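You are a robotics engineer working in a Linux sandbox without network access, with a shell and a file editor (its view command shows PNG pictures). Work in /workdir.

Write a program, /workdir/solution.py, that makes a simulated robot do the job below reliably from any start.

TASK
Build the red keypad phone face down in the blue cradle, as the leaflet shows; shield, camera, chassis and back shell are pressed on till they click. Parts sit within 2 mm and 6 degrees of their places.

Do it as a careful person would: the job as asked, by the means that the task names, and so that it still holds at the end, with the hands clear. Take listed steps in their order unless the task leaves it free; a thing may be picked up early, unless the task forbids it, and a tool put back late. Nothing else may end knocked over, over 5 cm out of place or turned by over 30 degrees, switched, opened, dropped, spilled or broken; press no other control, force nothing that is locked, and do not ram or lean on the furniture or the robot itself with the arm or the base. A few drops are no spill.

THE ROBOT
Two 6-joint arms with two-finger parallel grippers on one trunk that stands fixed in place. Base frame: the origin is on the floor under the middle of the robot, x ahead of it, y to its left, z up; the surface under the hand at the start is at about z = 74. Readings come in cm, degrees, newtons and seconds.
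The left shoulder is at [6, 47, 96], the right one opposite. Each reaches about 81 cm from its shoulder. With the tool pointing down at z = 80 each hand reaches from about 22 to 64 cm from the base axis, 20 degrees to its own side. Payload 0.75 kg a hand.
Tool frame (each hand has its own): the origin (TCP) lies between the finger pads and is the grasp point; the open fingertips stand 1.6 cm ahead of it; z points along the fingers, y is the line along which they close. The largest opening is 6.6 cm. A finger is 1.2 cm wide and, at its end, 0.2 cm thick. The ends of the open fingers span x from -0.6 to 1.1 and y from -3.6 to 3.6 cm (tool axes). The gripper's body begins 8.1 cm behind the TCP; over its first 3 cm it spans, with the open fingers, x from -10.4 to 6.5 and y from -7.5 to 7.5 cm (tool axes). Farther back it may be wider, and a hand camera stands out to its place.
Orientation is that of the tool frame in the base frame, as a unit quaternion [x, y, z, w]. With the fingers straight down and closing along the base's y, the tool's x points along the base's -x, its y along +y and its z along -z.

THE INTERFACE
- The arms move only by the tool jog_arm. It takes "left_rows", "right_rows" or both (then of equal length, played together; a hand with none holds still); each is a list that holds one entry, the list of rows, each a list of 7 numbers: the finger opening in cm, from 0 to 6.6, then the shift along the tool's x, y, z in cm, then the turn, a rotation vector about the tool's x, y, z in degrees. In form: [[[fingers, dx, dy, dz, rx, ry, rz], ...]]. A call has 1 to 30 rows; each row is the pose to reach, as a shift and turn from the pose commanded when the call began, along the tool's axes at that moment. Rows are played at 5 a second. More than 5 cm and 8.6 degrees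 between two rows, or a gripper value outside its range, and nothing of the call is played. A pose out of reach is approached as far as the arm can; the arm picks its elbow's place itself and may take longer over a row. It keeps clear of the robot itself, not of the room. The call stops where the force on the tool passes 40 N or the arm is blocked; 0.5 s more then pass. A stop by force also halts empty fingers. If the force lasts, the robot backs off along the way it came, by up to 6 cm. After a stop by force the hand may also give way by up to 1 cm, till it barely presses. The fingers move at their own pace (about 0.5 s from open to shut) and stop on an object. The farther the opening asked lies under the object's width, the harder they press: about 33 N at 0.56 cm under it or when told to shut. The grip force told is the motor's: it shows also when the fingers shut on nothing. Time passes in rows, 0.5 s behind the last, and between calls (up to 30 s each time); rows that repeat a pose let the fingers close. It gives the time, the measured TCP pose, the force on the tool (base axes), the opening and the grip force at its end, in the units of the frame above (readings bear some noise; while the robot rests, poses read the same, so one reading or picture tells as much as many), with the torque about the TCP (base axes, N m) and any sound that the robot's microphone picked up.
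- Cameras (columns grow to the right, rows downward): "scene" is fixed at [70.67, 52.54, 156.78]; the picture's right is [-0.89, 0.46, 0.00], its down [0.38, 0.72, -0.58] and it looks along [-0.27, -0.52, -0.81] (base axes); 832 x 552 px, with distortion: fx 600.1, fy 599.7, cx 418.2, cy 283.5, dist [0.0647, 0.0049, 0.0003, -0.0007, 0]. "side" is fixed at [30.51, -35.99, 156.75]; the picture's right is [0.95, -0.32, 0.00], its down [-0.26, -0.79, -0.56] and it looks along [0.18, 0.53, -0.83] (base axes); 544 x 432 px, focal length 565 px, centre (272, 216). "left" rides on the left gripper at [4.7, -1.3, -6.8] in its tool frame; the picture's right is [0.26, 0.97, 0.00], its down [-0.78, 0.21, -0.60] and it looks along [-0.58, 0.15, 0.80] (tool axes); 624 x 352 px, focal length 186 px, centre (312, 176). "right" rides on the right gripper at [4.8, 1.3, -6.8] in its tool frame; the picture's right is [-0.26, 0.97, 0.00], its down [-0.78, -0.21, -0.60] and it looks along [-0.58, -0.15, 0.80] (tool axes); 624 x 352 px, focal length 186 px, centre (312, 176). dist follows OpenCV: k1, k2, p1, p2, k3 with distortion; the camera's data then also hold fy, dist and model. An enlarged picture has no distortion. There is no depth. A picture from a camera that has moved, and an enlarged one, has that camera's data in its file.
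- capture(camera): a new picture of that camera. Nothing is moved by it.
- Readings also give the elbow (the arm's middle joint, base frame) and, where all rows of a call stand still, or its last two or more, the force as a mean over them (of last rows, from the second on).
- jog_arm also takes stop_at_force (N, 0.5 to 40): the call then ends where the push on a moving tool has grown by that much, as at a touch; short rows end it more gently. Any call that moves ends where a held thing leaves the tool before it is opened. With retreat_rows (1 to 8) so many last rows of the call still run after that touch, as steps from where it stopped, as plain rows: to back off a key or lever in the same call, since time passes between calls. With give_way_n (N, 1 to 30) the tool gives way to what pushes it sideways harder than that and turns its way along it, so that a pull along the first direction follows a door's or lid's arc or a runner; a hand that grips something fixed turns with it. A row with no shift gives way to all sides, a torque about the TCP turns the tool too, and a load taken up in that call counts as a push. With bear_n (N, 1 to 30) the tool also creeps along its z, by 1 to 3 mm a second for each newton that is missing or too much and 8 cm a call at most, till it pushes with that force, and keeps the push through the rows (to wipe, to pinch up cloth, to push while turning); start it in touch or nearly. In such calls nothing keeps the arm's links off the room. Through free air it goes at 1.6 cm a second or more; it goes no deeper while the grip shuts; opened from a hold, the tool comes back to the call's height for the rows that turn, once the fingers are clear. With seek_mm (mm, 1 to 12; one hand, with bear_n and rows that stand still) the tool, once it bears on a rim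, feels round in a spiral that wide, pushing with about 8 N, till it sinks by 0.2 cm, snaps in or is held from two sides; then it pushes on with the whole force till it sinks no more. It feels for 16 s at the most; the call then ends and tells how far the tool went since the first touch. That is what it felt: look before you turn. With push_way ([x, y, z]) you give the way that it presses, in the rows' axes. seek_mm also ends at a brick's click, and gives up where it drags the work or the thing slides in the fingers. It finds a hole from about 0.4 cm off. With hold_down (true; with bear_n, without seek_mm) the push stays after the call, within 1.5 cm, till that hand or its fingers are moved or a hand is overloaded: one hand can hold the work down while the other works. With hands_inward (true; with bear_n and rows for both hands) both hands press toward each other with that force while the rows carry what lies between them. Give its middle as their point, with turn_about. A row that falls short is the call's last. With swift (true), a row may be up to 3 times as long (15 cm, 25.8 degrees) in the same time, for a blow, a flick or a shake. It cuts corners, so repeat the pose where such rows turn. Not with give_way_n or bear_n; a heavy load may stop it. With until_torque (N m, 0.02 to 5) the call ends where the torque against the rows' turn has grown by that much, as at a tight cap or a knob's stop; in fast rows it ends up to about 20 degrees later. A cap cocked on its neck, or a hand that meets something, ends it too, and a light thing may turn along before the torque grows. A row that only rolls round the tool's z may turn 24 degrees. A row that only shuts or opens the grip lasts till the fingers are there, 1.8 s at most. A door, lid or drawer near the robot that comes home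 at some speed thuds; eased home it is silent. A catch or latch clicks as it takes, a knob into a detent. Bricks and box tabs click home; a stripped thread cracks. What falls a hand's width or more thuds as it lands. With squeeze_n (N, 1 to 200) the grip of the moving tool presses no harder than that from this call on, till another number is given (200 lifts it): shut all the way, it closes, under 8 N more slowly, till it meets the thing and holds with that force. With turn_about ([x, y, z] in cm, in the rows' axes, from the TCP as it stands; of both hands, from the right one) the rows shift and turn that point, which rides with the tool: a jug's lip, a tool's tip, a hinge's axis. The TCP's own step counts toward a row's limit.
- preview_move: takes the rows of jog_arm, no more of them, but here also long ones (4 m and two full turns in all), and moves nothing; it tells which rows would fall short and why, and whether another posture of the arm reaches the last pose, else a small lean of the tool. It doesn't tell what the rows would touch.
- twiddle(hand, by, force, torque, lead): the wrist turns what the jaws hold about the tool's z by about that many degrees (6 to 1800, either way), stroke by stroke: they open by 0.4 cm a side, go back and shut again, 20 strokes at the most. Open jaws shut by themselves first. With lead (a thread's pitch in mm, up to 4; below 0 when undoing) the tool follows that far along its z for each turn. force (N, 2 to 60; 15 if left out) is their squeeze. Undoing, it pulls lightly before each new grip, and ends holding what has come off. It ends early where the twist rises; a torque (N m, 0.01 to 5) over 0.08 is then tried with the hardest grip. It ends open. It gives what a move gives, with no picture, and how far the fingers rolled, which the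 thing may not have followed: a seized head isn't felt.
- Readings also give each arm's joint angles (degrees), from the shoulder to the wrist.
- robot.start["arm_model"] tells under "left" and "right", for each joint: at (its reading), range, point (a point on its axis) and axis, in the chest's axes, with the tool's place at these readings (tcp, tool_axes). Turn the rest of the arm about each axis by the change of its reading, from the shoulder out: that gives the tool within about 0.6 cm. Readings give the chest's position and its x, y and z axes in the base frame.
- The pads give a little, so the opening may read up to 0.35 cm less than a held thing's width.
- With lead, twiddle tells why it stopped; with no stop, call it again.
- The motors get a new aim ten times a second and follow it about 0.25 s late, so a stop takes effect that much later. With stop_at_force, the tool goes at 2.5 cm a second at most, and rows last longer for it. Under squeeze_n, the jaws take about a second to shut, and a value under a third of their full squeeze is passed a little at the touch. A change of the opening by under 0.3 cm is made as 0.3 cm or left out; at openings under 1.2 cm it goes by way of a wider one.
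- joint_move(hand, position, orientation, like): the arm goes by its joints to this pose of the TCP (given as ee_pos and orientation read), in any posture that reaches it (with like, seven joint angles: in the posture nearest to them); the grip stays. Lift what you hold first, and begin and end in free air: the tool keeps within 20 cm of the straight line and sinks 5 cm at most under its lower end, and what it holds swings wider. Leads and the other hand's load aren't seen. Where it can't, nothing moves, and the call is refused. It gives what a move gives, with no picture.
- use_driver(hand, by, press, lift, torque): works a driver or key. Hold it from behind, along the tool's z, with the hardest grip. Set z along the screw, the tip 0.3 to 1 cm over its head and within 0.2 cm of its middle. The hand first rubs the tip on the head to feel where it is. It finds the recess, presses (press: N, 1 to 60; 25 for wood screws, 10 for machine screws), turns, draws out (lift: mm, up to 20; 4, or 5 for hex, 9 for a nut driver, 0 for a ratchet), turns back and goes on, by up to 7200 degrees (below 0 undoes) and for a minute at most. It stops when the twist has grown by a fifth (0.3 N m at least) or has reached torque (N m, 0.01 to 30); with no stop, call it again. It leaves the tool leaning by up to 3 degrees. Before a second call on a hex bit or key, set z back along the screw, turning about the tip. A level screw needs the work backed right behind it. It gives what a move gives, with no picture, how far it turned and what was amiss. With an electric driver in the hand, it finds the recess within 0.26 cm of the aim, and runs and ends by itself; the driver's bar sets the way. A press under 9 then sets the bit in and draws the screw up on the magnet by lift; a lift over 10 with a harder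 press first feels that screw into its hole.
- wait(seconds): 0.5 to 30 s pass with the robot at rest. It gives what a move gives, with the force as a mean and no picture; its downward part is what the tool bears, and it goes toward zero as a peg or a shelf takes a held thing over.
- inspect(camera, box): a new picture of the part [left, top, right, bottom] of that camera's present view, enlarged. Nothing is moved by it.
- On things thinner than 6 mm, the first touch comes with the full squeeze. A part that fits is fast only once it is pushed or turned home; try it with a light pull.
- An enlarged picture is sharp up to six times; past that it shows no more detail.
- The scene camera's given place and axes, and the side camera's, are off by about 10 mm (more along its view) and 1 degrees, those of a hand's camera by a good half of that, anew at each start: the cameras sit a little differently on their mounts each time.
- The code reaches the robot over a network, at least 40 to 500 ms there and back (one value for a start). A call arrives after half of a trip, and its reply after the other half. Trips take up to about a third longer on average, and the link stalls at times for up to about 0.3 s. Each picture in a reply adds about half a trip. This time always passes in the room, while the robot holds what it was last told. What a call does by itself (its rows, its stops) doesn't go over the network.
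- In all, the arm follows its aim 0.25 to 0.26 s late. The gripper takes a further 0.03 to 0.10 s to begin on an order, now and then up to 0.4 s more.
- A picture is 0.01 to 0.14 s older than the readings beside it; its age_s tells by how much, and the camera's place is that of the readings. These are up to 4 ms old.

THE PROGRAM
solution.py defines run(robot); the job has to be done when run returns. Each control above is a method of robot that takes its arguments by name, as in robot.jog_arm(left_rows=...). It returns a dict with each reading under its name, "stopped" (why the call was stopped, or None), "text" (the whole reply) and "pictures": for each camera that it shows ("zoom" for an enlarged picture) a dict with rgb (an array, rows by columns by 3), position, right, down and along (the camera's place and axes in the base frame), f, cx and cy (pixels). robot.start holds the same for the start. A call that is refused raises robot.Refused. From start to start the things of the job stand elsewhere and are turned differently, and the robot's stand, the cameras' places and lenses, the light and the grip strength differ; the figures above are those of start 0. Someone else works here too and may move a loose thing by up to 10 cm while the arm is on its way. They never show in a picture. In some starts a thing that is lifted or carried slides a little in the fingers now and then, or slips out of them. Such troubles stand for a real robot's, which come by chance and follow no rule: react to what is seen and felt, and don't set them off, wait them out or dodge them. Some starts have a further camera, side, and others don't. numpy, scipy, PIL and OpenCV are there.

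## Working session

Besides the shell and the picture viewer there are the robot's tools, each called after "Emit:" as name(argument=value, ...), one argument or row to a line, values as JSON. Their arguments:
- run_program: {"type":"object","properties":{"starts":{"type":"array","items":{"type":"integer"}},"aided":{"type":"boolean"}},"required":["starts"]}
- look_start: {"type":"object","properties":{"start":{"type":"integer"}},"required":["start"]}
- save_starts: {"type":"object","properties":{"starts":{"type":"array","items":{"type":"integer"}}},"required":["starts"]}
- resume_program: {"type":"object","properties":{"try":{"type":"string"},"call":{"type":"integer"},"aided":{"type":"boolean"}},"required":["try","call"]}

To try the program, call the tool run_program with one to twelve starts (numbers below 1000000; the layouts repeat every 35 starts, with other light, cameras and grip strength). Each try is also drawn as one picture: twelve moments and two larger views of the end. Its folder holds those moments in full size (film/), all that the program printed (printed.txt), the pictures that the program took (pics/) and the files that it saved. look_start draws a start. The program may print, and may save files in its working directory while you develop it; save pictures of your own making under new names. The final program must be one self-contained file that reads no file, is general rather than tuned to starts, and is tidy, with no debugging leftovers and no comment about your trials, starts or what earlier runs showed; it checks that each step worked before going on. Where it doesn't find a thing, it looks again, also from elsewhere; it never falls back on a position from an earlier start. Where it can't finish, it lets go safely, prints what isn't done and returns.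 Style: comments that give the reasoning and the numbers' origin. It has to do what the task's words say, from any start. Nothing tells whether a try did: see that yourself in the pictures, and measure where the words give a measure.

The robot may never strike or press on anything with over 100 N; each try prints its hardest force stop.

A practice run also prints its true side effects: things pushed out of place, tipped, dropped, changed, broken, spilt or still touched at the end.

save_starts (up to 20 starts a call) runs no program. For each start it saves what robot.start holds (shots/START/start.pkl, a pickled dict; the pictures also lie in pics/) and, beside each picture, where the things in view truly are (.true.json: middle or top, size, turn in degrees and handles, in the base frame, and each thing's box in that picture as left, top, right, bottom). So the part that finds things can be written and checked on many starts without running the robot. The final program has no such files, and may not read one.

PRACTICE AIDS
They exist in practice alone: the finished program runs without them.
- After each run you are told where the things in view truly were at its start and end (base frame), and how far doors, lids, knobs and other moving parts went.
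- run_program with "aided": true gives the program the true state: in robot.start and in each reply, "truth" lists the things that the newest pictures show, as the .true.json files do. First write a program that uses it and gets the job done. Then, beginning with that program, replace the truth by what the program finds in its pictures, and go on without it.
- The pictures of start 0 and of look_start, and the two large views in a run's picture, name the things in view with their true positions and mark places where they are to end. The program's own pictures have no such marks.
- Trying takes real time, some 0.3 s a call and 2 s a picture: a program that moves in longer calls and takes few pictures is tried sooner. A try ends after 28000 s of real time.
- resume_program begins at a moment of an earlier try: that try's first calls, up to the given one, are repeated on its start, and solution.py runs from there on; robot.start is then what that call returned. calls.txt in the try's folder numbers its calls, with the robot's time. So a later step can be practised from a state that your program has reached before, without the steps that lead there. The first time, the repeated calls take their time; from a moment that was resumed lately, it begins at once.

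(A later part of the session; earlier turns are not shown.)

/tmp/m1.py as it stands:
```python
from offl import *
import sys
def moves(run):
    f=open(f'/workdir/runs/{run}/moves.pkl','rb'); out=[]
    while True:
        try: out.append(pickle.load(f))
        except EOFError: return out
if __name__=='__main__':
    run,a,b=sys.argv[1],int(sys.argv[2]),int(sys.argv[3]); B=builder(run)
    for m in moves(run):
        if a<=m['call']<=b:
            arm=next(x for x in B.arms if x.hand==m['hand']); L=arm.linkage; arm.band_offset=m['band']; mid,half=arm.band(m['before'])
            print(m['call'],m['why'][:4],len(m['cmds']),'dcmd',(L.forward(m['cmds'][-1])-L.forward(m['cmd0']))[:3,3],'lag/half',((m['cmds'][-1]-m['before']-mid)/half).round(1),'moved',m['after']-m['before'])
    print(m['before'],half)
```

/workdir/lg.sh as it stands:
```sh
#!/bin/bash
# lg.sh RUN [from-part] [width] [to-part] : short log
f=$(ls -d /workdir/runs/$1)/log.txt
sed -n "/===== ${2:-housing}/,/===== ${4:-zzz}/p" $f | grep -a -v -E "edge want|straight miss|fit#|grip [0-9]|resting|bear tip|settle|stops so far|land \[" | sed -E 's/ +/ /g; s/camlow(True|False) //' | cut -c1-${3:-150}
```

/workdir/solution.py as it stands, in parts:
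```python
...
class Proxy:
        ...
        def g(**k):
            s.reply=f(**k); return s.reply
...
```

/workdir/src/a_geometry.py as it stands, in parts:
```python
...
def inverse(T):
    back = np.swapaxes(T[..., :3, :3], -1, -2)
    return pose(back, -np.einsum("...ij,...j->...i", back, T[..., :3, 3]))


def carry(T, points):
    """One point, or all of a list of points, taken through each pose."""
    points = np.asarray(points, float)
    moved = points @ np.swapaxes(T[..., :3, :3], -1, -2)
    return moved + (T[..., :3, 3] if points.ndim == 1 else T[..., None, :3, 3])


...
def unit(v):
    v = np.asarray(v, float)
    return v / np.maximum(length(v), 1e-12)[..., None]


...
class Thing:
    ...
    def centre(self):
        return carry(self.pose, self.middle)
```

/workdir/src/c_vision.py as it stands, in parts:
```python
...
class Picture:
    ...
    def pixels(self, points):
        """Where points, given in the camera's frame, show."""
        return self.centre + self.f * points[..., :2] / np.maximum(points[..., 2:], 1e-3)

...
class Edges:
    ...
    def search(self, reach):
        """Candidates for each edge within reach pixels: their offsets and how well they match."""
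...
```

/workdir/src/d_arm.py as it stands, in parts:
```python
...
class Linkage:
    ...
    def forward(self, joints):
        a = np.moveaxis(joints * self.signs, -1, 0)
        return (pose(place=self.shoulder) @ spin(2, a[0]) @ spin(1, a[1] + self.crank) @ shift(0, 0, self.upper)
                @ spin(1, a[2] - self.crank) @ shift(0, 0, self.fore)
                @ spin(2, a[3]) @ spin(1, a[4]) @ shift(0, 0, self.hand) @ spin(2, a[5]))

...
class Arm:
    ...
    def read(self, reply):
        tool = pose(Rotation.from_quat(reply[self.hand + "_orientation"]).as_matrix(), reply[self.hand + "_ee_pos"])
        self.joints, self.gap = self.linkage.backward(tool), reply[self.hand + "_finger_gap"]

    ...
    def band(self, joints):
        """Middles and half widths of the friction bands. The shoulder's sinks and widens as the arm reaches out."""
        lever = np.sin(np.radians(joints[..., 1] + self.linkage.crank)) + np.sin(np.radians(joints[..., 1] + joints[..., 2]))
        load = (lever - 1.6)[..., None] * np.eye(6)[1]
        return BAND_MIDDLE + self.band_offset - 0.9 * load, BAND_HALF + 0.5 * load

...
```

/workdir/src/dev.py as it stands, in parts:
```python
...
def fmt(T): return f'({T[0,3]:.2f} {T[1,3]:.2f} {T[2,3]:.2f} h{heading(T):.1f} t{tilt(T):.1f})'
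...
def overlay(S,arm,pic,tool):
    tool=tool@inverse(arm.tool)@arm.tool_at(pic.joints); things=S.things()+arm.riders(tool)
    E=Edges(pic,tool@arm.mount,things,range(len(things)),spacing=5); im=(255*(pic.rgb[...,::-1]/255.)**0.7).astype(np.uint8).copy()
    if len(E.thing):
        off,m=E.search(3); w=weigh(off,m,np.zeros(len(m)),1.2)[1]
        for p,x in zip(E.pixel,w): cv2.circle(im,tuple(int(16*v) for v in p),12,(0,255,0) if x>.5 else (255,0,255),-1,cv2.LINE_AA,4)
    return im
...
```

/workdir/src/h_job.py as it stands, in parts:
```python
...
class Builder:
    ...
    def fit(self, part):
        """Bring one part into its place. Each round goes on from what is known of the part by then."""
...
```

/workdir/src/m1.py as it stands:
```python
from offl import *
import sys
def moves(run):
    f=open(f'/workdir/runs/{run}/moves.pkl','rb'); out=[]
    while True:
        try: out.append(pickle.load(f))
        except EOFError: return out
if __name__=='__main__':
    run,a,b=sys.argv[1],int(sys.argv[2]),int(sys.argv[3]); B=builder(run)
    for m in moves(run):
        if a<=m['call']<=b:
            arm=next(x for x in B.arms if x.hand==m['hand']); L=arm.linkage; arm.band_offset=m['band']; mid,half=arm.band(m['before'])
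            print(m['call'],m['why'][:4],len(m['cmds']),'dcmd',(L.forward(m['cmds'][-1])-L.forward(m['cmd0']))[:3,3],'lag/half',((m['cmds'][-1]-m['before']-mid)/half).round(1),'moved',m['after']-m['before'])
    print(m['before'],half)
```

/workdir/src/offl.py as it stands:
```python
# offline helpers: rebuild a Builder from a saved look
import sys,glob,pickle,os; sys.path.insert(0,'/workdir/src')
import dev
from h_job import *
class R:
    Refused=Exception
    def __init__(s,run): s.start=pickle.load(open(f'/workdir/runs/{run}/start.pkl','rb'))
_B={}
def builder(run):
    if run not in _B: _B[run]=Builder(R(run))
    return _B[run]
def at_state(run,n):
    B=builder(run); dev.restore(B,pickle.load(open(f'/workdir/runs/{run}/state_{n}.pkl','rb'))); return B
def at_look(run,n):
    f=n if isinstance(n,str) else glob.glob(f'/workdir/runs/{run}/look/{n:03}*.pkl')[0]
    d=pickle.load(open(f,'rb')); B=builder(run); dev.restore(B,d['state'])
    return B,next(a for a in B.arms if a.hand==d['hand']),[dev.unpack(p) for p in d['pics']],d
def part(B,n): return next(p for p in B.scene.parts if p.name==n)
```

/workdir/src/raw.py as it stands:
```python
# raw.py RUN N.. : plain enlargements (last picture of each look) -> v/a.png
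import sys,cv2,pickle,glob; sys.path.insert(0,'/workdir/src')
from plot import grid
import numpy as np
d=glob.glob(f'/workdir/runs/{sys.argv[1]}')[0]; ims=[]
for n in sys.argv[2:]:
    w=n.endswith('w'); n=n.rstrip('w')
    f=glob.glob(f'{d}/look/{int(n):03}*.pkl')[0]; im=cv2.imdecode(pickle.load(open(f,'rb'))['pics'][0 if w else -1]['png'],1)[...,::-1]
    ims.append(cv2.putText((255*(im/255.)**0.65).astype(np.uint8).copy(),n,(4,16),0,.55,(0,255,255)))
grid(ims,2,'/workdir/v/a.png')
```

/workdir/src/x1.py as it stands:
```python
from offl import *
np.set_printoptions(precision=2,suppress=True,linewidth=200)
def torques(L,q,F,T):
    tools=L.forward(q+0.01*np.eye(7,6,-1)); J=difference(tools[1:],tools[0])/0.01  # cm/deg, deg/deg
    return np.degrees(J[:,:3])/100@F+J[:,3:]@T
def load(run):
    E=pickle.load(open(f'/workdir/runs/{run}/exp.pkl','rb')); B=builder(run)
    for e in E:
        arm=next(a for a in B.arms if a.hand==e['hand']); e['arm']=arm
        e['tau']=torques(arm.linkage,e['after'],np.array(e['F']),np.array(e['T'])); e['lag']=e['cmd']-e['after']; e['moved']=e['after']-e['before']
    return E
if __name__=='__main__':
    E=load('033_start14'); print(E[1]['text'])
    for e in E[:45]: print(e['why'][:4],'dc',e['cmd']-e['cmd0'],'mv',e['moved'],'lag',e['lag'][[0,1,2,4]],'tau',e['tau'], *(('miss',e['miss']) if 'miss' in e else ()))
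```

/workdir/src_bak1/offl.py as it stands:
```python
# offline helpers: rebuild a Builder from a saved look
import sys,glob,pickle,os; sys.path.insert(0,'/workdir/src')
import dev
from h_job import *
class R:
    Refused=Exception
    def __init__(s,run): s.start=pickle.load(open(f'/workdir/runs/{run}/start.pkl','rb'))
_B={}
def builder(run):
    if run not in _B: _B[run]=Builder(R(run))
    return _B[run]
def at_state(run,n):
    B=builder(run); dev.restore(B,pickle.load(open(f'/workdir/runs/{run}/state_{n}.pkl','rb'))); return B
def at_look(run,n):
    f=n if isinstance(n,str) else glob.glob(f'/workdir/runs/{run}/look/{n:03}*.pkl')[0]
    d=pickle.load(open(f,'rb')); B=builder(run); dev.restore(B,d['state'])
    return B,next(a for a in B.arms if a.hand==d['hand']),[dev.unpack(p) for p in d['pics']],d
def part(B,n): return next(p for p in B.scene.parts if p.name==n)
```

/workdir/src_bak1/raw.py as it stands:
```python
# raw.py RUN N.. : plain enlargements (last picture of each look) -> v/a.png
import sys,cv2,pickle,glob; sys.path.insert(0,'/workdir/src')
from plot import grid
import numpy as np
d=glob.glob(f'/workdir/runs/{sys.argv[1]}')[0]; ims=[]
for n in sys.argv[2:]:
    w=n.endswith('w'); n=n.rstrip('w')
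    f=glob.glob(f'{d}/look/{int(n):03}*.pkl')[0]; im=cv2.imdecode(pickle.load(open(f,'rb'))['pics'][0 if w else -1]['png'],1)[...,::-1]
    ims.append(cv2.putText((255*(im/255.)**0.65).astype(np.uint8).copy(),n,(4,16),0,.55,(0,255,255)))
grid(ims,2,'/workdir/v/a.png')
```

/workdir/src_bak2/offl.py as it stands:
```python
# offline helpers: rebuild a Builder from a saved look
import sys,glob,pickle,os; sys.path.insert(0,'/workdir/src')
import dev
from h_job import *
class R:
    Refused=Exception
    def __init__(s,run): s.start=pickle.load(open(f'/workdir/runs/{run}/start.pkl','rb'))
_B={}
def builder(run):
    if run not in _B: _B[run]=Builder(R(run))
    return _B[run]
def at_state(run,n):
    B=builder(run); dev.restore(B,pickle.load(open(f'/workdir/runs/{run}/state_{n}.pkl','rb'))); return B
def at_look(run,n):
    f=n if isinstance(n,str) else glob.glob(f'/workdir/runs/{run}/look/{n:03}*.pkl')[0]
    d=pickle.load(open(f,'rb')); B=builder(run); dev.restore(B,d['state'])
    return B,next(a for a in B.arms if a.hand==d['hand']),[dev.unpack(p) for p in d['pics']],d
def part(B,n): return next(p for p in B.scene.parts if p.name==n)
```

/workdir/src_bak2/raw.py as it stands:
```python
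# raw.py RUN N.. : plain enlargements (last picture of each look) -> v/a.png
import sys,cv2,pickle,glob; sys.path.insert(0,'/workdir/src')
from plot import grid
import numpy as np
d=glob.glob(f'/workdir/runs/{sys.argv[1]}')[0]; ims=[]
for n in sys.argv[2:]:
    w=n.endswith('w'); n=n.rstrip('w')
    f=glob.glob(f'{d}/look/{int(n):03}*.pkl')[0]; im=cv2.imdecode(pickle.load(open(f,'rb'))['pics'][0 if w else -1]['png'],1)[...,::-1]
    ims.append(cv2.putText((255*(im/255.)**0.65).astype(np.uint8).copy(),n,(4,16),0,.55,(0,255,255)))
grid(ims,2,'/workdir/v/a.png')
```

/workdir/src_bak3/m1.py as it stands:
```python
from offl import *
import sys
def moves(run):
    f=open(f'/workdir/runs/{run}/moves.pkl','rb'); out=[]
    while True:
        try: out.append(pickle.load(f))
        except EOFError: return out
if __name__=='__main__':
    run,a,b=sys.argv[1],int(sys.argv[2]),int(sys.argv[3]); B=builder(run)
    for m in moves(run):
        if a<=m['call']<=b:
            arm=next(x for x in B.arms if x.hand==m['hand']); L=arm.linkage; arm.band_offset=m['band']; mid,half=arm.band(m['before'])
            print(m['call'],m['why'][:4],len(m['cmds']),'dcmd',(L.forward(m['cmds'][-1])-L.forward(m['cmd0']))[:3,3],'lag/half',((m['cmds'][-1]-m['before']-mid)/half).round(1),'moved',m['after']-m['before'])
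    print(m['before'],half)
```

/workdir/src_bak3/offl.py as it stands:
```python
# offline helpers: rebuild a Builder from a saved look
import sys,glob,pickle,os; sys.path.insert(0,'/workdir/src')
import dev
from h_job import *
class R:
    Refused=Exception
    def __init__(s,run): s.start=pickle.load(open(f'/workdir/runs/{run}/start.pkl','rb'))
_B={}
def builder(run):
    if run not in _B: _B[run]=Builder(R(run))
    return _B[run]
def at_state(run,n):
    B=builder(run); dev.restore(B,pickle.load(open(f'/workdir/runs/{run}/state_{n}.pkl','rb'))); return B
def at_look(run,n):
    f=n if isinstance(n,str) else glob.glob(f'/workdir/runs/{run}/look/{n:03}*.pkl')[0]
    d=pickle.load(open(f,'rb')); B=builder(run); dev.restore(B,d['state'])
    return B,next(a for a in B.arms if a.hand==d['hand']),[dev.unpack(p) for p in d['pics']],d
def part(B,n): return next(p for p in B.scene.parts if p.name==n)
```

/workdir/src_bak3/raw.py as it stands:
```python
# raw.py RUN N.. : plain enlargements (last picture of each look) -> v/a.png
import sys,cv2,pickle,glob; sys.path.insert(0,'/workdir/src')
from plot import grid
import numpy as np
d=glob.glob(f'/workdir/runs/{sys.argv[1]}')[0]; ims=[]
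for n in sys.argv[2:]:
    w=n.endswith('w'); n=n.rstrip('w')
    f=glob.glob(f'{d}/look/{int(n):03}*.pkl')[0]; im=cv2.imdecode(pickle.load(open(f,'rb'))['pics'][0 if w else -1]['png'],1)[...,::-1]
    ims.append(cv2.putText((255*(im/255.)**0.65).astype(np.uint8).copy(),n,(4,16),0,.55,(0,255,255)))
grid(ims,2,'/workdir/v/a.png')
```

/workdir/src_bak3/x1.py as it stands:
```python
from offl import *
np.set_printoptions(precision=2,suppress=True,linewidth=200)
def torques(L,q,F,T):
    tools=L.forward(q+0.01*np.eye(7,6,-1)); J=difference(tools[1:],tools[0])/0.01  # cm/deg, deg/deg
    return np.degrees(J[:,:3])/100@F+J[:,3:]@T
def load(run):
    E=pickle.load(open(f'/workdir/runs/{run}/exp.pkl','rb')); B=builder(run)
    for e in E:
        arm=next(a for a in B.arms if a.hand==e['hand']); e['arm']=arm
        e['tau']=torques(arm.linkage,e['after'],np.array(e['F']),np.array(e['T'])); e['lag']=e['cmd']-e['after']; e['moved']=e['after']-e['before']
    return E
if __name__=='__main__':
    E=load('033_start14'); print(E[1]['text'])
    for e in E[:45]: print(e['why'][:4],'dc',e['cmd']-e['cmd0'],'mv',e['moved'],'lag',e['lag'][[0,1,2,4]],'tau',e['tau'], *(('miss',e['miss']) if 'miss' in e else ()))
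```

```bash
cd /workdir; cat > src/y2.py <<'EOF'
from m1 import *
import re
np.set_printoptions(precision=2,suppress=True,linewidth=200)
for run in sorted(os.listdir('/workdir/runs')):
    if not re.match(sys.argv[1],run): continue
    M=moves(run); B=builder(run); names={int(m.group(1)):m.group(2) for m in re.finditer(r'\[(\d+) \d+\] +(?:PRESS|PUT) (\w+)',open(f'/workdir/runs/{run}/log.txt',errors='ignore').read())}
    k=0
    while k<len(M):
        if M[k]['why']=='bear_down':
            j=k
            while j<len(M) and M[j]['why']=='bear_down': j+=1
            S=M[k:j-1]; k=j
            if not S: continue
            name=names[max(c for c in names if c<S[0]['call'])]
            if name=='keypad': continue
            L=next(a for a in B.arms if a.hand==S[0]['hand']).linkage; T0=L.forward(S[0]['before']); p0=carry(T0,TIP); r=unit((p0-L.shoulder)*[1,1,0])
            print(run[4:],name[:4],f"el{S[0]['before'][2]:.0f} lean{np.degrees(np.arcsin(T0[:3,2]@r)):.0f}",' | '.join(f"r{(carry(L.forward(m['after']),TIP)-p0)@r:.2f} z{(carry(L.forward(m['after']),TIP)-p0)[2]:.2f} F{np.array(m['F'])@r:.0f},{m['F'][2]:.0f}" for m in S),(S[-1]['after']-S[0]['before'])[[1,2,4]])
        else: k+=1
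EOF
./py src/y2.py 032 | sed -E 's/ +/ /g'
```

```text
start1 shie el53 lean3 r-0.03 z-0.01 F3,14 | r-0.04 z-0.03 F8,19 | r-0.05 z-0.05 F18,26 | r-0.09 z-0.05 F14,26 [-0.68 1.47 -1.3 ]
start1 came el51 lean17 r-0.22 z-0.04 F0,14 | r-0.40 z-0.05 F8,14 | r-0.41 z-0.08 F8,22 | r-0.44 z-0.11 F20,32 [-0.67 1.42 -0.27]
start1 came el52 lean17 r-0.31 z-0.13 F-1,11 [-0.51 1.22 -0.47]
start18 shie el50 lean14 r-0.14 z-0.17 F11,14 [-0.41 1.15 -0.96]
start18 came el44 lean27 r-0.15 z-0.19 F5,16 [-0.39 1.13 -0.87]
start18 chas el47 lean17 r-0.23 z-0.26 F1,12 | r-0.33 z-0.28 F9,14 [-0.13 0.65 0.09]
start18 shel el47 lean18 r-0.15 z-0.02 F4,16 | r-0.23 z-0.10 F16,21 [-0.55 1.16 -0.59]
start21 shie el61 lean-0 r-0.03 z-0.04 F2,15 [-0.32 0.72 -0.76]
start21 came el49 lean11 r-0.05 z-0.17 F2,13 | r-0.09 z-0.17 F10,21 | r-0.13 z-0.16 F13,26 | r-0.14 z-0.17 F21,33 [-0.49 1.3 -1.09]
start21 came el50 lean11 r-0.07 z-0.16 F9,16 [-0.21 0.74 -0.7 ]
start21 chas el53 lean2 r-0.08 z-0.17 F4,15 | r-0.12 z-0.26 F7,16 [-0.15 0.82 -0.74]
start21 shel el53 lean2 r-0.06 z-0.05 F-1,13 | r-0.02 z-0.17 F9,22 [-0.03 0.39 -0.5 ]
start25 shie el70 lean-3 r-0.03 z-0.14 F7,18 [-0.1 0.49 -0.64]
start25 came el52 lean2 r-0.06 z-0.23 F5,13 [-0.41 1.28 -1.32]
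start25 chas el61 lean-3 r-0.10 z-0.22 F5,15 | r-0.16 z-0.25 F4,18 | r-0.17 z-0.35 F5,19 [-0.23 1.17 -1.15]
start25 shel el62 lean-3 r-0.02 z-0.09 F7,19 | r-0.04 z-0.15 F8,24 [-0.29 0.88 -0.99]
start32 shie el52 lean4 r-0.04 z-0.08 F5,15 [-0.18 0.52 -0.5 ]
start32 came el45 lean16 r-0.15 z-0.31 F5,13 | r-0.29 z-0.34 F8,19 | r-0.39 z-0.36 F10,25 | r-0.53 z-0.39 F15,28 [-0.77 2.02 -0.76]
start32 came el45 lean16 r-0.14 z-0.14 F5,15 [-0.3 0.83 -0.54]
start32 chas el48 lean8 r-0.07 z-0.17 F5,13 | r-0.12 z-0.25 F11,14 [-0.14 0.75 -0.63]
start32 shel el48 lean9 r-0.02 z-0.19 F5,17 | r-0.07 z-0.26 F9,18 [-0.33 1.19 -1.21]
start33 shie el50 lean13 r-0.01 z-0.15 F8,14 [-0.04 0.39 -0.51]
start33 came el50 lean28 r-0.10 z-0.17 F8,15 | r-0.24 z-0.22 F12,22 | r-0.61 z-0.44 F12,26 | r-1.25 z-1.34 F8,29 [-0.24 2.2 0.5 ]
start33 came el49 lean28 r-0.13 z-0.00 F9,14 | r-0.44 z-0.09 F13,21 [-0.63 1.19 0.11]
start33 came el47 lean27 r-0.40 z-0.67 F8,13 | r-0.81 z-0.90 F1,19 | r-0.85 z-0.93 F8,25 | r-1.16 z-1.02 F3,37 [-0.74 2.75 -0.02]
start33 came el47 lean27 r-0.15 z-0.09 F9,17 | r-0.40 z-0.20 F11,23 | r-0.54 z-0.21 F7,31 | r-0.75 z-0.37 F11,35 [-0.73 1.64 0.46]
start33 came el43 lean27 r-0.17 z-0.14 F3,12 [-0.62 1.59 -1.18]
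start6 shie el49 lean13 r-0.14 z-0.12 F5,14 [-0.27 0.79 -0.5 ]
start6 came el45 lean26 r-0.24 z-0.06 F2,12 | r-0.25 z-0.11 F13,20 | r-0.55 z-0.20 F14,28 | r-0.77 z-0.33 F18,34 [-0.99 2.2 0.03]
start6 came el50 lean30 r-0.21 z-0.16 F9,16 [-0.27 0.76 -0.28]
start6 chas el46 lean17 r-0.06 z-0.12 F6,15 | r-0.13 z-0.13 F9,18 | r-0.32 z-0.23 F16,25 [-0.61 1.57 -0.82]
start6 shel el45 lean17 r-0.03 z-0.06 F6,15 | r-0.20 z-0.20 F7,17 [-0.67 1.72 -1.26]
start8 shie el54 lean-3 r-0.04 z-0.19 F8,15 [-0.32 1.01 -1.09]
start8 came el47 lean8 r-0.07 z-0.13 F9,16 | r-0.12 z-0.13 F13,20 | r-0.14 z-0.15 F17,26 | r-0.21 z-0.17 F19,30 [-0.81 1.95 -1.47]
start8 came el48 lean9 r-0.07 z-0.14 F4,12 [-0.1 0.47 -0.38]
start8 chas el50 lean0 r-0.17 z-0.29 F4,12 | r-0.20 z-0.30 F3,15 | r-0.21 z-0.44 F13,22 [-0.34 1.54 -1.36]
start8 shel el52 lean1 r-0.03 z-0.05 F5,16 | r-0.08 z-0.14 F3,20 [-0.32 0.92 -0.83]
```

```bash
cd /workdir; cat > src/y3.py <<'EOF'
from m1 import *
from x1 import torques
import re
np.set_printoptions(precision=2,suppress=True,linewidth=200)
R=[]
for run in sorted(os.listdir('/workdir/runs')):
    if not re.match(sys.argv[1],run): continue
    M=moves(run); B=builder(run); k=0
    while k<len(M):
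        if M[k]['why']=='bear_down':
            j=k
            while j<len(M) and M[j]['why']=='bear_down': j+=1
            S=M[k:j-1]; k=j
            for m in S:
                arm=next(a for a in B.arms if a.hand==m['hand']); L=arm.linkage
                tools=L.forward(m['after']+0.01*np.eye(7,6,-1)); p=carry(tools,TIP); J=np.degrees(p[1:]-p[0])
                R.append(np.r_[m['cmds'][-1]-m['after']-arm.band(m['after'])[0],-J@m['F'],m['cmds'][-1]-S[0]['cmd0'],m['after']-S[0]['before'],m['F'][2]])
        else: k+=1
R=np.array(R); print(len(R))
for j in (0,1,2,3,4):
    A=np.c_[R[:,6+j],np.ones(len(R))]; c=np.linalg.lstsq(A,R[:,j],rcond=None)[0]; print(j,'K',round(1/c[0],2),'offset',c[1].round(2),'res',(A@c-R[:,j]).std().round(2),'tau range',np.percentile(R[:,6+j],[10,50,90]),'dcmd',R[:,12+j].mean().round(2),'moved',R[:,18+j].mean().round(2))
EOF
./py src/y3.py '03[12]' | sed -E 's/ +/ /g'
```

```text
90
0 K 5.46 offset 0.03 res 0.11 tau range [-0.7 -0.06 0.64] dcmd 0.0 moved 0.02
1 K 5.0 offset 0.94 res 0.36 tau range [ 8.14 11.14 20.47] dcmd 2.01 moved -0.34
2 K 7.68 offset 0.16 res 0.34 tau range [ 4.89 7.55 13.53] dcmd 1.8 moved 1.03
3 K 1.02 offset -0.03 res 0.24 tau range [-0.52 -0.05 0.6 ] dcmd 0.06 moved 0.05
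4 K 3.52 offset 0.25 res 0.27 tau range [0.75 2.26 4.61] dcmd 0.63 moved -0.6
```

```bash
cd /workdir; cat > src/px.py <<'EOF'
import re,sys,glob
for f in sorted(glob.glob(f'/workdir/runs/{sys.argv[1]}/log.txt')):
    L=[re.sub(r' +',' ',l) for l in open(f,errors='ignore').read().split('\n')]
    for i,l in enumerate(L):
        if 'picked False' in l:
            j=max(k for k in range(i) if 'PICK' in L[k]); S=L[j:i+1]
            m=re.search(r'\[(\d+) .*PICK (\w+) (\(.*?\)) (\w+) (lean\d+) \S+ (room\S+) .* (z\S+) (w\S+)',S[0])
            ne=sum('edge want' in s for s in S); g=[s for s in S if ' grip 0.0' in s]; e=[s for s in S if 'edge want' in s]
            why='CHECK' if any('CHECK' in s for s in S) else 'moved' if not ne else 'sink '+re.search(r'miss (\[.*?\])',e[-1]).group(1) if not g else 'grip '+g[-1].split('gap')[1]+' pre'+re.search(r'miss (\[.*?\])',e[-1]).group(1)+' end '+l.split('gap')[1]
            print(f.split('/')[-2][4:],m.group(1),m.group(2)[:5],m.group(3),m.group(4)[0],*m.groups()[4:],why)
EOF
python3 src/px.py '032_start[!23]*' ; python3 src/px.py '032_start2[15]'; python3 src/px.py '032_start3*'
```

```text
start14 93 housi (6.49 10.01 1.11 h-0.1 t0.5) l lean12 room15.9 z0.00 w5.40 grip  5.38 force 11.9 moved [-0.11 0.16 -0.29] pre[ 0.01 -0.01 -0.03] end  5.38
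start6 545 shiel (-2.72 0.21 2.13 h0.6 t0.4) l lean8 room5.5 z0.21 w1.80 moved
start6 644 camer (-2.10 -11.71 0.40 h-37.8 t0.2) l lean40 room3.5 z0.09 w1.20 sink [0.09 0.09 0.08]
start6 805 buzze (-4.80 -7.23 0.46 h-0.2 t0.7) r lean12 room11.7 z0.11 w1.19 grip  0.0 force 11.0 moved [0.13 0.1 0.22] pre[0.02 0.01 0.01] end  0.0
start6 820 buzze (-4.83 -7.27 0.46 h0.1 t0.8) r lean12 room17.2 z0.11 w1.20 moved
start8 283 micro (-5.75 -8.35 1.10 h44.9 t0.1) l lean8 room3.5 z0.17 w1.20 grip  1.13 force 12.2 moved [-0.1 0.11 -0.19] pre[ 0.02 0.02 -0.01] end  1.13
start8 352 board (6.50 -10.02 1.11 h-0.0 t0.4) r lean36 room7.6 z0.10 w2.63 sink [0.06 0.07 0.17]
start8 505 camer (3.96 -26.99 0.76 h3.4 t44.1) r lean4 room21.9 z-0.15 w1.20 CHECK
start8 629 buzze (-1.65 -11.68 0.44 h-0.6 t0.7) r lean16 room18.2 z0.11 w1.20 moved
start8 635 buzze (-1.62 -11.71 0.70 h3.0 t3.9) r lean20 room22.5 z0.11 w1.19 grip  0.0 force 6.3 moved [-0.01 0.19 0.09] pre[-0.03 0.02 -0.02] end  0.0
start8 652 buzze (-1.63 -11.69 0.65 h3.4 t0.6) l lean16 room4.6 z0.10 w1.20 moved
start8 660 buzze (-1.79 -11.49 0.79 h9.5 t4.7) r lean16 room19.4 z0.09 w1.20 grip  0.0 force 7.0 moved [ 0.18 -0.01 0.03] pre[ 0. -0.06 0.01] end  0.0
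start8 677 buzze (-1.78 -11.52 0.74 h8.8 t1.9) r lean16 room9.6 z0.06 w1.19 grip  0.0 force 0.0 moved [ 0.22 -0.08 0.03] pre[-0.01 -0.01 0.05] end  0.0
start8 695 buzze (-1.86 -11.44 0.65 h8.8 t1.4) r lean16 room20.7 z0.10 w1.20 moved
start21 369 shiel (-4.81 -12.59 0.80 h16.3 t27.4) r lean8 room4.6 z-0.07 w2.60 grip  2.55 force 15.1 moved [ 0.07 -0.1 -0.25] pre[-0.01 0.01 0.05] end  2.55
start21 593 buzze (-3.39 -6.94 0.43 h-0.1 t0.2) l lean8 room9.7 z0.16 w1.20 grip  0.0 force 23.3 moved [ 0.08 -0.05 0.1 ] pre[-0.01 0.01 0.08] end  0.0
start21 607 buzze (-3.39 -6.98 0.43 h-0.3 t0.1) l lean8 room11.7 z0.15 w1.19 moved
start21 614 buzze (-3.19 -7.48 0.68 h1.4 t4.9) l lean8 room9.2 z0.13 w1.20 grip  0.0 force 0.0 moved [-0.19 0.02 -0. ] pre[ 0.03 -0. 0.02] end  0.0
start21 628 buzze (-3.26 -7.47 0.52 h0.8 t0.3) l lean8 room6.5 z0.15 w1.20 moved
start21 634 buzze (-3.08 -7.71 0.61 h-2.3 t1.2) l lean8 room9.5 z0.16 w1.20 grip  0.0 force 7.0 moved [ 0.18 -0. 0.16] pre[-0.07 0. -0.05] end  0.0
start21 652 buzze (-2.97 -7.70 0.50 h-2.5 t0.5) l lean8 room7.8 z0.15 w1.19 grip  1.1 force 12.1 moved [-0.01 0.18 -0.21] pre[-0.02 -0.01 -0.03] end  1.1
start21 670 buzze (-2.92 -7.76 0.56 h-2.3 t0.2) l lean12 room5.5 z0.10 w1.20 grip  0.0 force 5.7 moved [ 0.11 -0.04 0.16] pre[ 0.01 -0.01 0.03] end  0.0
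start21 686 buzze (-2.79 -7.79 0.51 h-2.4 t0.5) l lean8 room9.1 z0.15 w1.19 grip  0.0 force 2.1 moved [ 0.04 -0.06 0.01] pre[0. 0.02 0.07] end  0.0
start21 703 buzze (-2.76 -7.81 0.51 h-2.5 t0.6) l lean8 room6.9 z0.15 w1.20 moved
start21 1017 batte (-5.88 -10.47 1.10 h-91.1 t0.1) l lean8 room9.2 z0.18 w3.60 sink [-0.12 0.01 -0.1 ]
start21 1033 batte (-5.91 -10.45 1.11 h-91.1 t0.4) l lean8 room9.1 z0.20 w3.60 sink [-0.07 0.1 -0.21]
start21 1106 shell (6.30 -18.84 1.08 h-2.2 t0.1) r lean28 room11.1 z-0.03 w5.40 grip  5.36 force 14.6 moved [-0.03 -0.25 -0.33] pre[-0.04 0. -0.04] end  5.36
start33 78 housi (6.49 9.99 1.09 h0.0 t0.5) l lean16 room14.8 z0.02 w5.40 grip  5.36 force 12.6 moved [ 0.01 0.12 -0.23] pre[-0.01 0.01 -0.08] end  5.36
start33 862 camer (5.44 -0.17 2.34 h10.1 t4.3) l lean36 room7.8 z0.19 w1.20 CHECK
```

```bash
cd /workdir; grep -a -E "^\[(629|63[0-9]) " runs/032_start8/log.txt | sed -E 's/ +/ /g' | cut -c1-170 | head -24; cat src/sheet.py
```

```text
[629 800] fit#219 l agr0.66 inn [ 0.02 0.01 -0.02 0.01 -0.01 0.03] earpi0.69 camer0.74
[629 800] fit#220 l agr0.67 inn [ 0. 0. -0. -0.01 0. -0.01] earpi0.65 camer0.68
[629 800] settle camera was [-0.02 0.02 -0.03 0.37 -0.84 -0.6 ] 0.74 now 0.68
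[629 800] pressed [2, 0] off [-0.02 0.01 0. -0.05 -0.07 -0.41]
[629 800] ===== buzzer
[629 800] PICK buzzer (-1.65 -11.68 0.44 h-0.6 t0.7) right lean16 camlowFalse room18.2 tip [ 0.12 -0. 0.24] z0.11 w1.20
[635 818] fit#221 r agr0.70 inn [ 0.01 -0.05 -0.01 0.07 0.03 0.05] buzze0.71
[635 818] fit#222 r agr0.72 inn [ 0. 0. 0. 0. 0. -0.] buzze0.79
[635 818] refind buzzer [ 0.03 -0.02 0.26 1.66 3.25 3.72]
[635 818] picked False True gap 6.6
[635 818] PICK buzzer (-1.62 -11.71 0.70 h3.0 t3.9) right lean20 camlowFalse room22.5 tip [0.06 0.1 0.27] z0.11 w1.19
[639 832] fit#223 r agr0.72 inn [ 0. 0. -0. 0.05 -0.08 0.03] buzze0.79
import sys,cv2; sys.path.insert(0,'/workdir/src')
from plot import grid
import glob,numpy as np
d=glob.glob(f'/workdir/runs/{sys.argv[1]}')[0]; half=[a for a in sys.argv[2:] if a in('z','w')]
ims=[cv2.imread(f'{d}/look/{int(n):03}.jpg') for n in sys.argv[2:] if n not in('z','w')]
if half: ims=[cv2.putText(i[:,-624:].copy() if half[0]=='z' else i[:,:624].copy(),n,(4,40),0,.55,(0,255,255)) for i,n in zip(ims,[a for a in sys.argv[2:] if a not in half])]
grid(ims,2 if half else 1,'/workdir/v/a.png')
```

```bash
cd /workdir; ./py - <<'EOF'
from offl import *
ims=[]
for n in (221,222):
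    B,arm,pics,d=at_look('032_start8',n); p=part(B,'buzzer'); S=B.scene
    tool=S.fit(arm,pics,d['tool'],d['doubt']); print(n,dev.fmt(p.pose),S.shares[p],S.evidence[p])
    im=dev.overlay(S,arm,pics[1],tool); c=pics[1].pixels(carry(inverse(tool@arm.mount),p.centre())).astype(int)
    crop=lambda i: cv2.resize(i[max(c[1]-90,0):c[1]+90,c[0]-90:c[0]+90],None,fx=2,fy=2,interpolation=cv2.INTER_CUBIC)
    ims+=[crop(im)]
ims.append(crop((255*(pics[1].rgb[...,::-1]/255.)**0.7).astype(np.uint8)))
cv2.imwrite('/workdir/v/a.png',np.hstack(ims))
EOF
```

```text
221 (-1.65 -11.69 0.44 h-0.7 t0.7) 0.7043974563880224 60.41709240606127
222 (-1.62 -11.71 0.70 h3.0 t3.8) 0.7914347939544417 75.59060054761716
```

View /workdir/v/a.png

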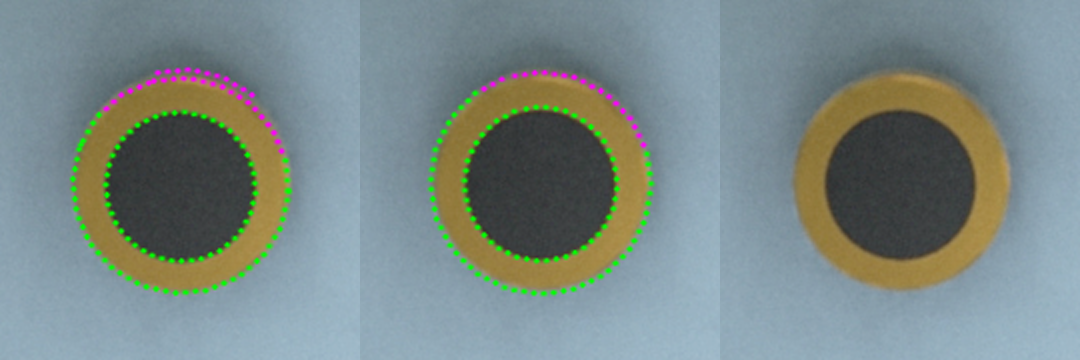

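```bash
cd /workdir; for r in 18 25 32 6 8 21 14 1; do ./lg.sh 032_start$r keypad 170 earpiece | grep -a -E "PICK|put done|find|pressed" | cut -c1-150 | sed "s/^/$r /"; done; sed -n '/===== keypad/,/===== earp/p' runs/032_start25/log.txt | grep -a -E "land|grip|settle|refind" | sed -E 's/ +/ /g' | cut -c1-140
```

```text
18 [170 255] PICK keypad (-6.01 10.01 1.10 h0.1 t0.1) left lean12 room26.9 tip [-1.01 0. 0.44] z0.34 w4.40
18 [211 306] put done True False (-2.76 -0.07 1.43 h-0.5 t1.4) off [ 0.09 -0.04 -0. -0.08 -1.34 -0.59]
18 [214 311] find keypad True (-2.74 -0.06 1.45 h-0.4 t0.5)
18 [230 338] pressed [0, 0] off [ 0.12 -0.03 -0. 0.03 -1.43 -0.54]
25 [166 204] PICK keypad (-6.01 10.00 1.10 h0.1 t0.1) left lean0 room29.9 tip [ 0. -0. 0.39] z0.39 w4.40
25 [204 249] put done True False (-2.91 -0.15 1.43 h-0.1 t1.0) off [-0. -0.13 -0. -1.02 -0.18 -0.03]
25 [207 251] find keypad True (-2.89 -0.15 1.44 h-0.1 t0.5)
25 [223 276] pressed [0, 0] off [ 0.05 -0.12 -0. -1.05 0.18 0.33]
32 [167 215] PICK keypad (-5.91 10.16 1.10 h4.6 t0.2) left lean4 room29.6 tip [-0.56 0. 0.37] z0.34 w4.40
32 [210 268] put done True False (-3.02 0.03 1.44 h-0.3 t1.3) off [-0.14 0.02 0. 0.23 1.15 -0.34]
32 [213 271] find keypad True (-3.02 0.03 1.45 h-0.2 t0.6)
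32 [230 301] pressed [0, 0] off [-0.12 0.06 0. -0.23 1.03 -0.66]
6 [167 225] PICK keypad (-6.02 10.02 1.09 h0.1 t0.2) left lean12 room27.4 tip [-0.41 0. 0.44] z0.34 w4.40
6 [211 281] put done True False (-3.08 0.06 1.44 h-0.9 t1.1) off [-0.19 0.02 -0. 0.18 0.95 -0.83]
6 [214 284] find keypad True (-3.08 0.07 1.45 h-0.9 t1.1)
6 [230 315] pressed [0, 0] off [-0.18 0.05 0. -0.37 0.86 -1.23]
6 [230 315] PICK keypad (-3.11 0.05 1.47 h-1.1 t1.0) left lean8 room4.3 tip [-0.48 0. 0.48] z0.41 w4.40
6 [265 371] put done False False (-5.26 13.86 1.25 h-135.0 t4.4) off [ 0.02 0.09 0. -0.17 0.1 -0.22]
6 [268 373] find keypad True (-5.27 13.87 1.10 h-135.0 t0.1)
6 [268 373] PICK keypad (-5.27 13.87 1.10 h-135.0 t0.1) left lean12 room22.9 tip [-0.45 0. 0.38] z0.28 w4.40
6 [314 431] put done True True (-2.92 0.05 1.46 h0.6 t0.2) off [-0.03 0.01 -0. 0.14 -0.19 0.68]
8 [160 196] PICK keypad (-6.02 10.00 1.10 h-0.2 t0.2) left lean0 room32.4 tip [ 0. -0. 0.39] z0.39 w4.40
8 [199 235] put done True False (-3.06 -0.04 1.43 h0.5 t1.5) off [-0.12 -0.04 0. 0.02 1.53 0.27]
8 [202 238] find keypad True (-3.03 -0.03 1.44 h0.5 t0.7)
21 [159 255] PICK keypad (-6.02 9.99 1.10 h0.1 t0.0) left lean0 room28.6 tip [ 0. -0. 0.39] z0.39 w4.40
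21 [198 307] put done True True (-2.90 -0.02 1.42 h0.2 t0.2) off [ 0.01 -0.02 -0. 0.06 -0.08 0.15]
14 [194 259] PICK keypad (-6.03 10.02 1.10 h0.0 t0.2) left lean4 room28.7 tip [-0.56 0. 0.37] z0.34 w4.40
14 [237 316] put done True True (-2.93 0.04 1.43 h-0.2 t0.3) off [-0.02 0. -0.01 0.04 -0.21 -0.23]
1 [216 271] PICK keypad (-6.02 10.01 1.11 h0.1 t0.1) left lean16 room27.3 tip [-0.98 0. 0.41] z0.28 w4.40
1 [248 313] put done False False (-5.93 9.30 1.20 h28.9 t1.6) off [ 0.02 -0.05 0.06 -0.56 -0.02 0.13]
1 [251 316] find keypad True (-6.03 9.19 1.10 h28.9 t0.2)
1 [251 316] PICK keypad (-6.03 9.19 1.10 h28.9 t0.2) right lean12 room6.4 tip [-0.45 0. 0.39] z0.29 w4.40
1 [298 372] put done True True (-2.93 0.05 1.44 h0.3 t0.2) off [-0.01 0.01 -0. -0.12 -0.11 0.22]
[178 225] grip 0.0 gap 4.34 force 12.5 moved [ 0.05 0.05 -0.03]
[181 227] fit#118 l agr0.70 inn [-0.05 0. -0.02 -0.03 0.02 -0.01] keypa0.82 grip [-0.03 0.02 -0.05 -1.3 -0.3 0.06]
[184 230] fit#119 l agr0.74 inn [ 0.01 -0.02 -0.02 -0.09 -0.04 0.04] housi0.80 displ0.85 keypa0.84 grip [ 0.01 -0. -0.02 -0.09 0.16 -0.03]
[189 236] fit#120 l agr0.73 inn [ 0.01 -0.01 0.02 0.01 -0.03 0. ] housi0.74 displ0.83 keypa0.83 grip [ 0.01 -0. -0.01 0.01 0.03 -0.01]
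[193 238] fit#121 l agr0.72 inn [-0.01 0.02 -0.02 0.01 0.04 0.02] housi0.66 displ0.80 keypa0.80 grip [ 0. 0. -0.01 0. -0.02 0.02]
[197 243] land [-0.02 -0.04 0.06]
[199 245] grip 4.8 gap 4.82 force 0.2 moved [ 0.04 0.01 -0.05]
[202 249] grip 6.6 gap 6.61 force 0.0 moved [ 0.03 -0.11 0.23]
[204 249] settle keypad was [ 0.03 -0.13 0.09 -2.15 -0.31 0.19] 0.83 now 0.82
[207 251] settle keypad was [ 0.05 -0.12 0.13 -0.78 -0.29 -0. ] 0.84 now 0.83
[211 262] settle keypad was [ 0.04 -0.13 -0. -1.26 0.09 0.31] 0.84 now 0.84
[221 276] grip 6.6 gap 6.58 force 0.0 moved [ 0.12 -0.1 0.31]
[223 276] settle keypad was [ 0.04 -0.13 0.02 -2.4 0.58 0.15] 0.85 now 0.84
```

```bash
cd /workdir; for r in 18 32 6 8 21; do sed -n '/===== keypad/,/put done/p' runs/032_start$r/log.txt | tail -14 | grep -a -E "edge|land|grip [0-9]|settle|refind" | tail -7| sed -E 's/ +/ /g' | cut -c1-120; echo; done; python3 src/raw.py 032_start25 120 121 122 126
```

```text
[202 296] edge want [ 0.03 0.03 -0.1 ] miss [-0.01 -0.01 0.08] F [1.7, -2.1, 1.2]
[203 297] edge want [ 0.01 0.01 -0.2 ] miss [ 0.03 -0. 0.16] F [1.3, -2.6, 2.7]
[204 298] edge want [-0.03 0. -0.16] miss [ 0.07 -0.02 0.01] F [3.4, -4.0, 3.1]
[204 298] land [ 0.07 -0.02 -0.01]
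[206 302] grip 4.79 gap 4.81 force 0.1 moved [ 0. -0.01 -0.02]
[209 306] grip 6.6 gap 6.59 force 0.1 moved [ 0.02 -0.05 0.16]
[211 306] settle keypad was [ 0.1 -0.03 0.04 0.17 -3.03 -0.47] 0.85 now 0.83

[201 258] edge want [ 0.02 -0.08 -0.12] miss [0.02 0.02 0.11] F [2.5, -1.7, 8.2]
[202 259] edge want [-0.02 -0.02 -0.11] miss [ 0.02 -0.04 0.1 ] F [2.7, -2.0, 4.3]
[203 260] edge want [-0.02 0.04 -0.12] miss [ 0.02 -0.04 0.11] F [1.3, -1.3, 3.6]
[203 260] land [ 0.02 -0.04 0.07]
[205 264] grip 5.22 gap 5.21 force 0.0 moved [-0.02 0.03 -0.09]
[208 268] grip 6.6 gap 6.61 force 0.0 moved [ 0.01 -0.12 0.36]
[210 268] settle keypad was [-0.11 0.02 0.06 0.2 2.55 -0.47] 0.83 now 0.82

[202 271] edge want [-0.02 -0.01 -0.24] miss [-0.04 0.11 -0.2 ] F [4.5, -3.3, 3.6]
[203 272] edge want [ 0.04 -0.11 0.08] miss [-0.04 0.1 -0.08] F [-3.1, 5.4, 2.4]
[204 273] edge want [ 0.04 -0.1 0.08] miss [-0.04 0.09 -0.08] F [-3.9, 5.0, 1.4]
[204 273] land [-0.04 0.09 -0.1 ]
[206 276] grip 5.23 gap 5.21 force 0.1 moved [-0.19 -0.32 0.06]
[209 281] grip 6.6 gap 6.61 force 0.0 moved [ 0.01 -0.05 0.18]
[211 281] settle keypad was [-0.17 0.03 0.1 0.21 2.53 -0.98] 0.85 now 0.84

[190 226] edge want [-0. 0.07 -0.02] miss [ 0.02 -0.01 -0.01] F [-1.6, 1.0, 0.5]
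[191 227] edge want [-0.02 0.01 -0.17] miss [ 0.04 -0.03 0.06] F [1.0, -0.7, 1.6]
[192 228] edge want [-0.04 0.03 -0.18] miss [0.01 0.02 0.07] F [-0.1, 0.1, 3.7]
[192 228] land [0.01 0.02 0.05]
[194 231] grip 5.23 gap 5.22 force 0.0 moved [-0.03 -0.03 -0.07]
[197 235] grip 6.6 gap 6.6 force 0.1 moved [0.08 0.02 0.33]
[199 235] settle keypad was [-0.08 -0.03 0.09 -0.09 2.57 0.24] 0.83 now 0.81

[189 296] edge want [-0.02 0.05 -0.06] miss [ 0.03 -0.05 0.06] F [1.1, -1.0, 1.3]
[190 298] edge want [-0.03 0.05 -0.06] miss [ 0.02 -0.03 0.03] F [1.5, -0.5, 1.5]
[191 299] edge want [-0.02 0.03 -0.21] miss [-0.02 0.03 -0.05] F [2.3, -1.3, 0.8]
[191 299] land [-0.02 0.03 0.05]
[193 302] grip 5.23 gap 5.24 force 0.2 moved [ 0.05 0.06 -0.07]
[196 307] grip 6.6 gap 6.61 force 0.1 moved [ 0.11 -0.11 0.3 ]
[198 307] settle keypad was [ 0.01 -0.02 0.01 0.14 -0.14 0.14] 0.83 now 0.83
```

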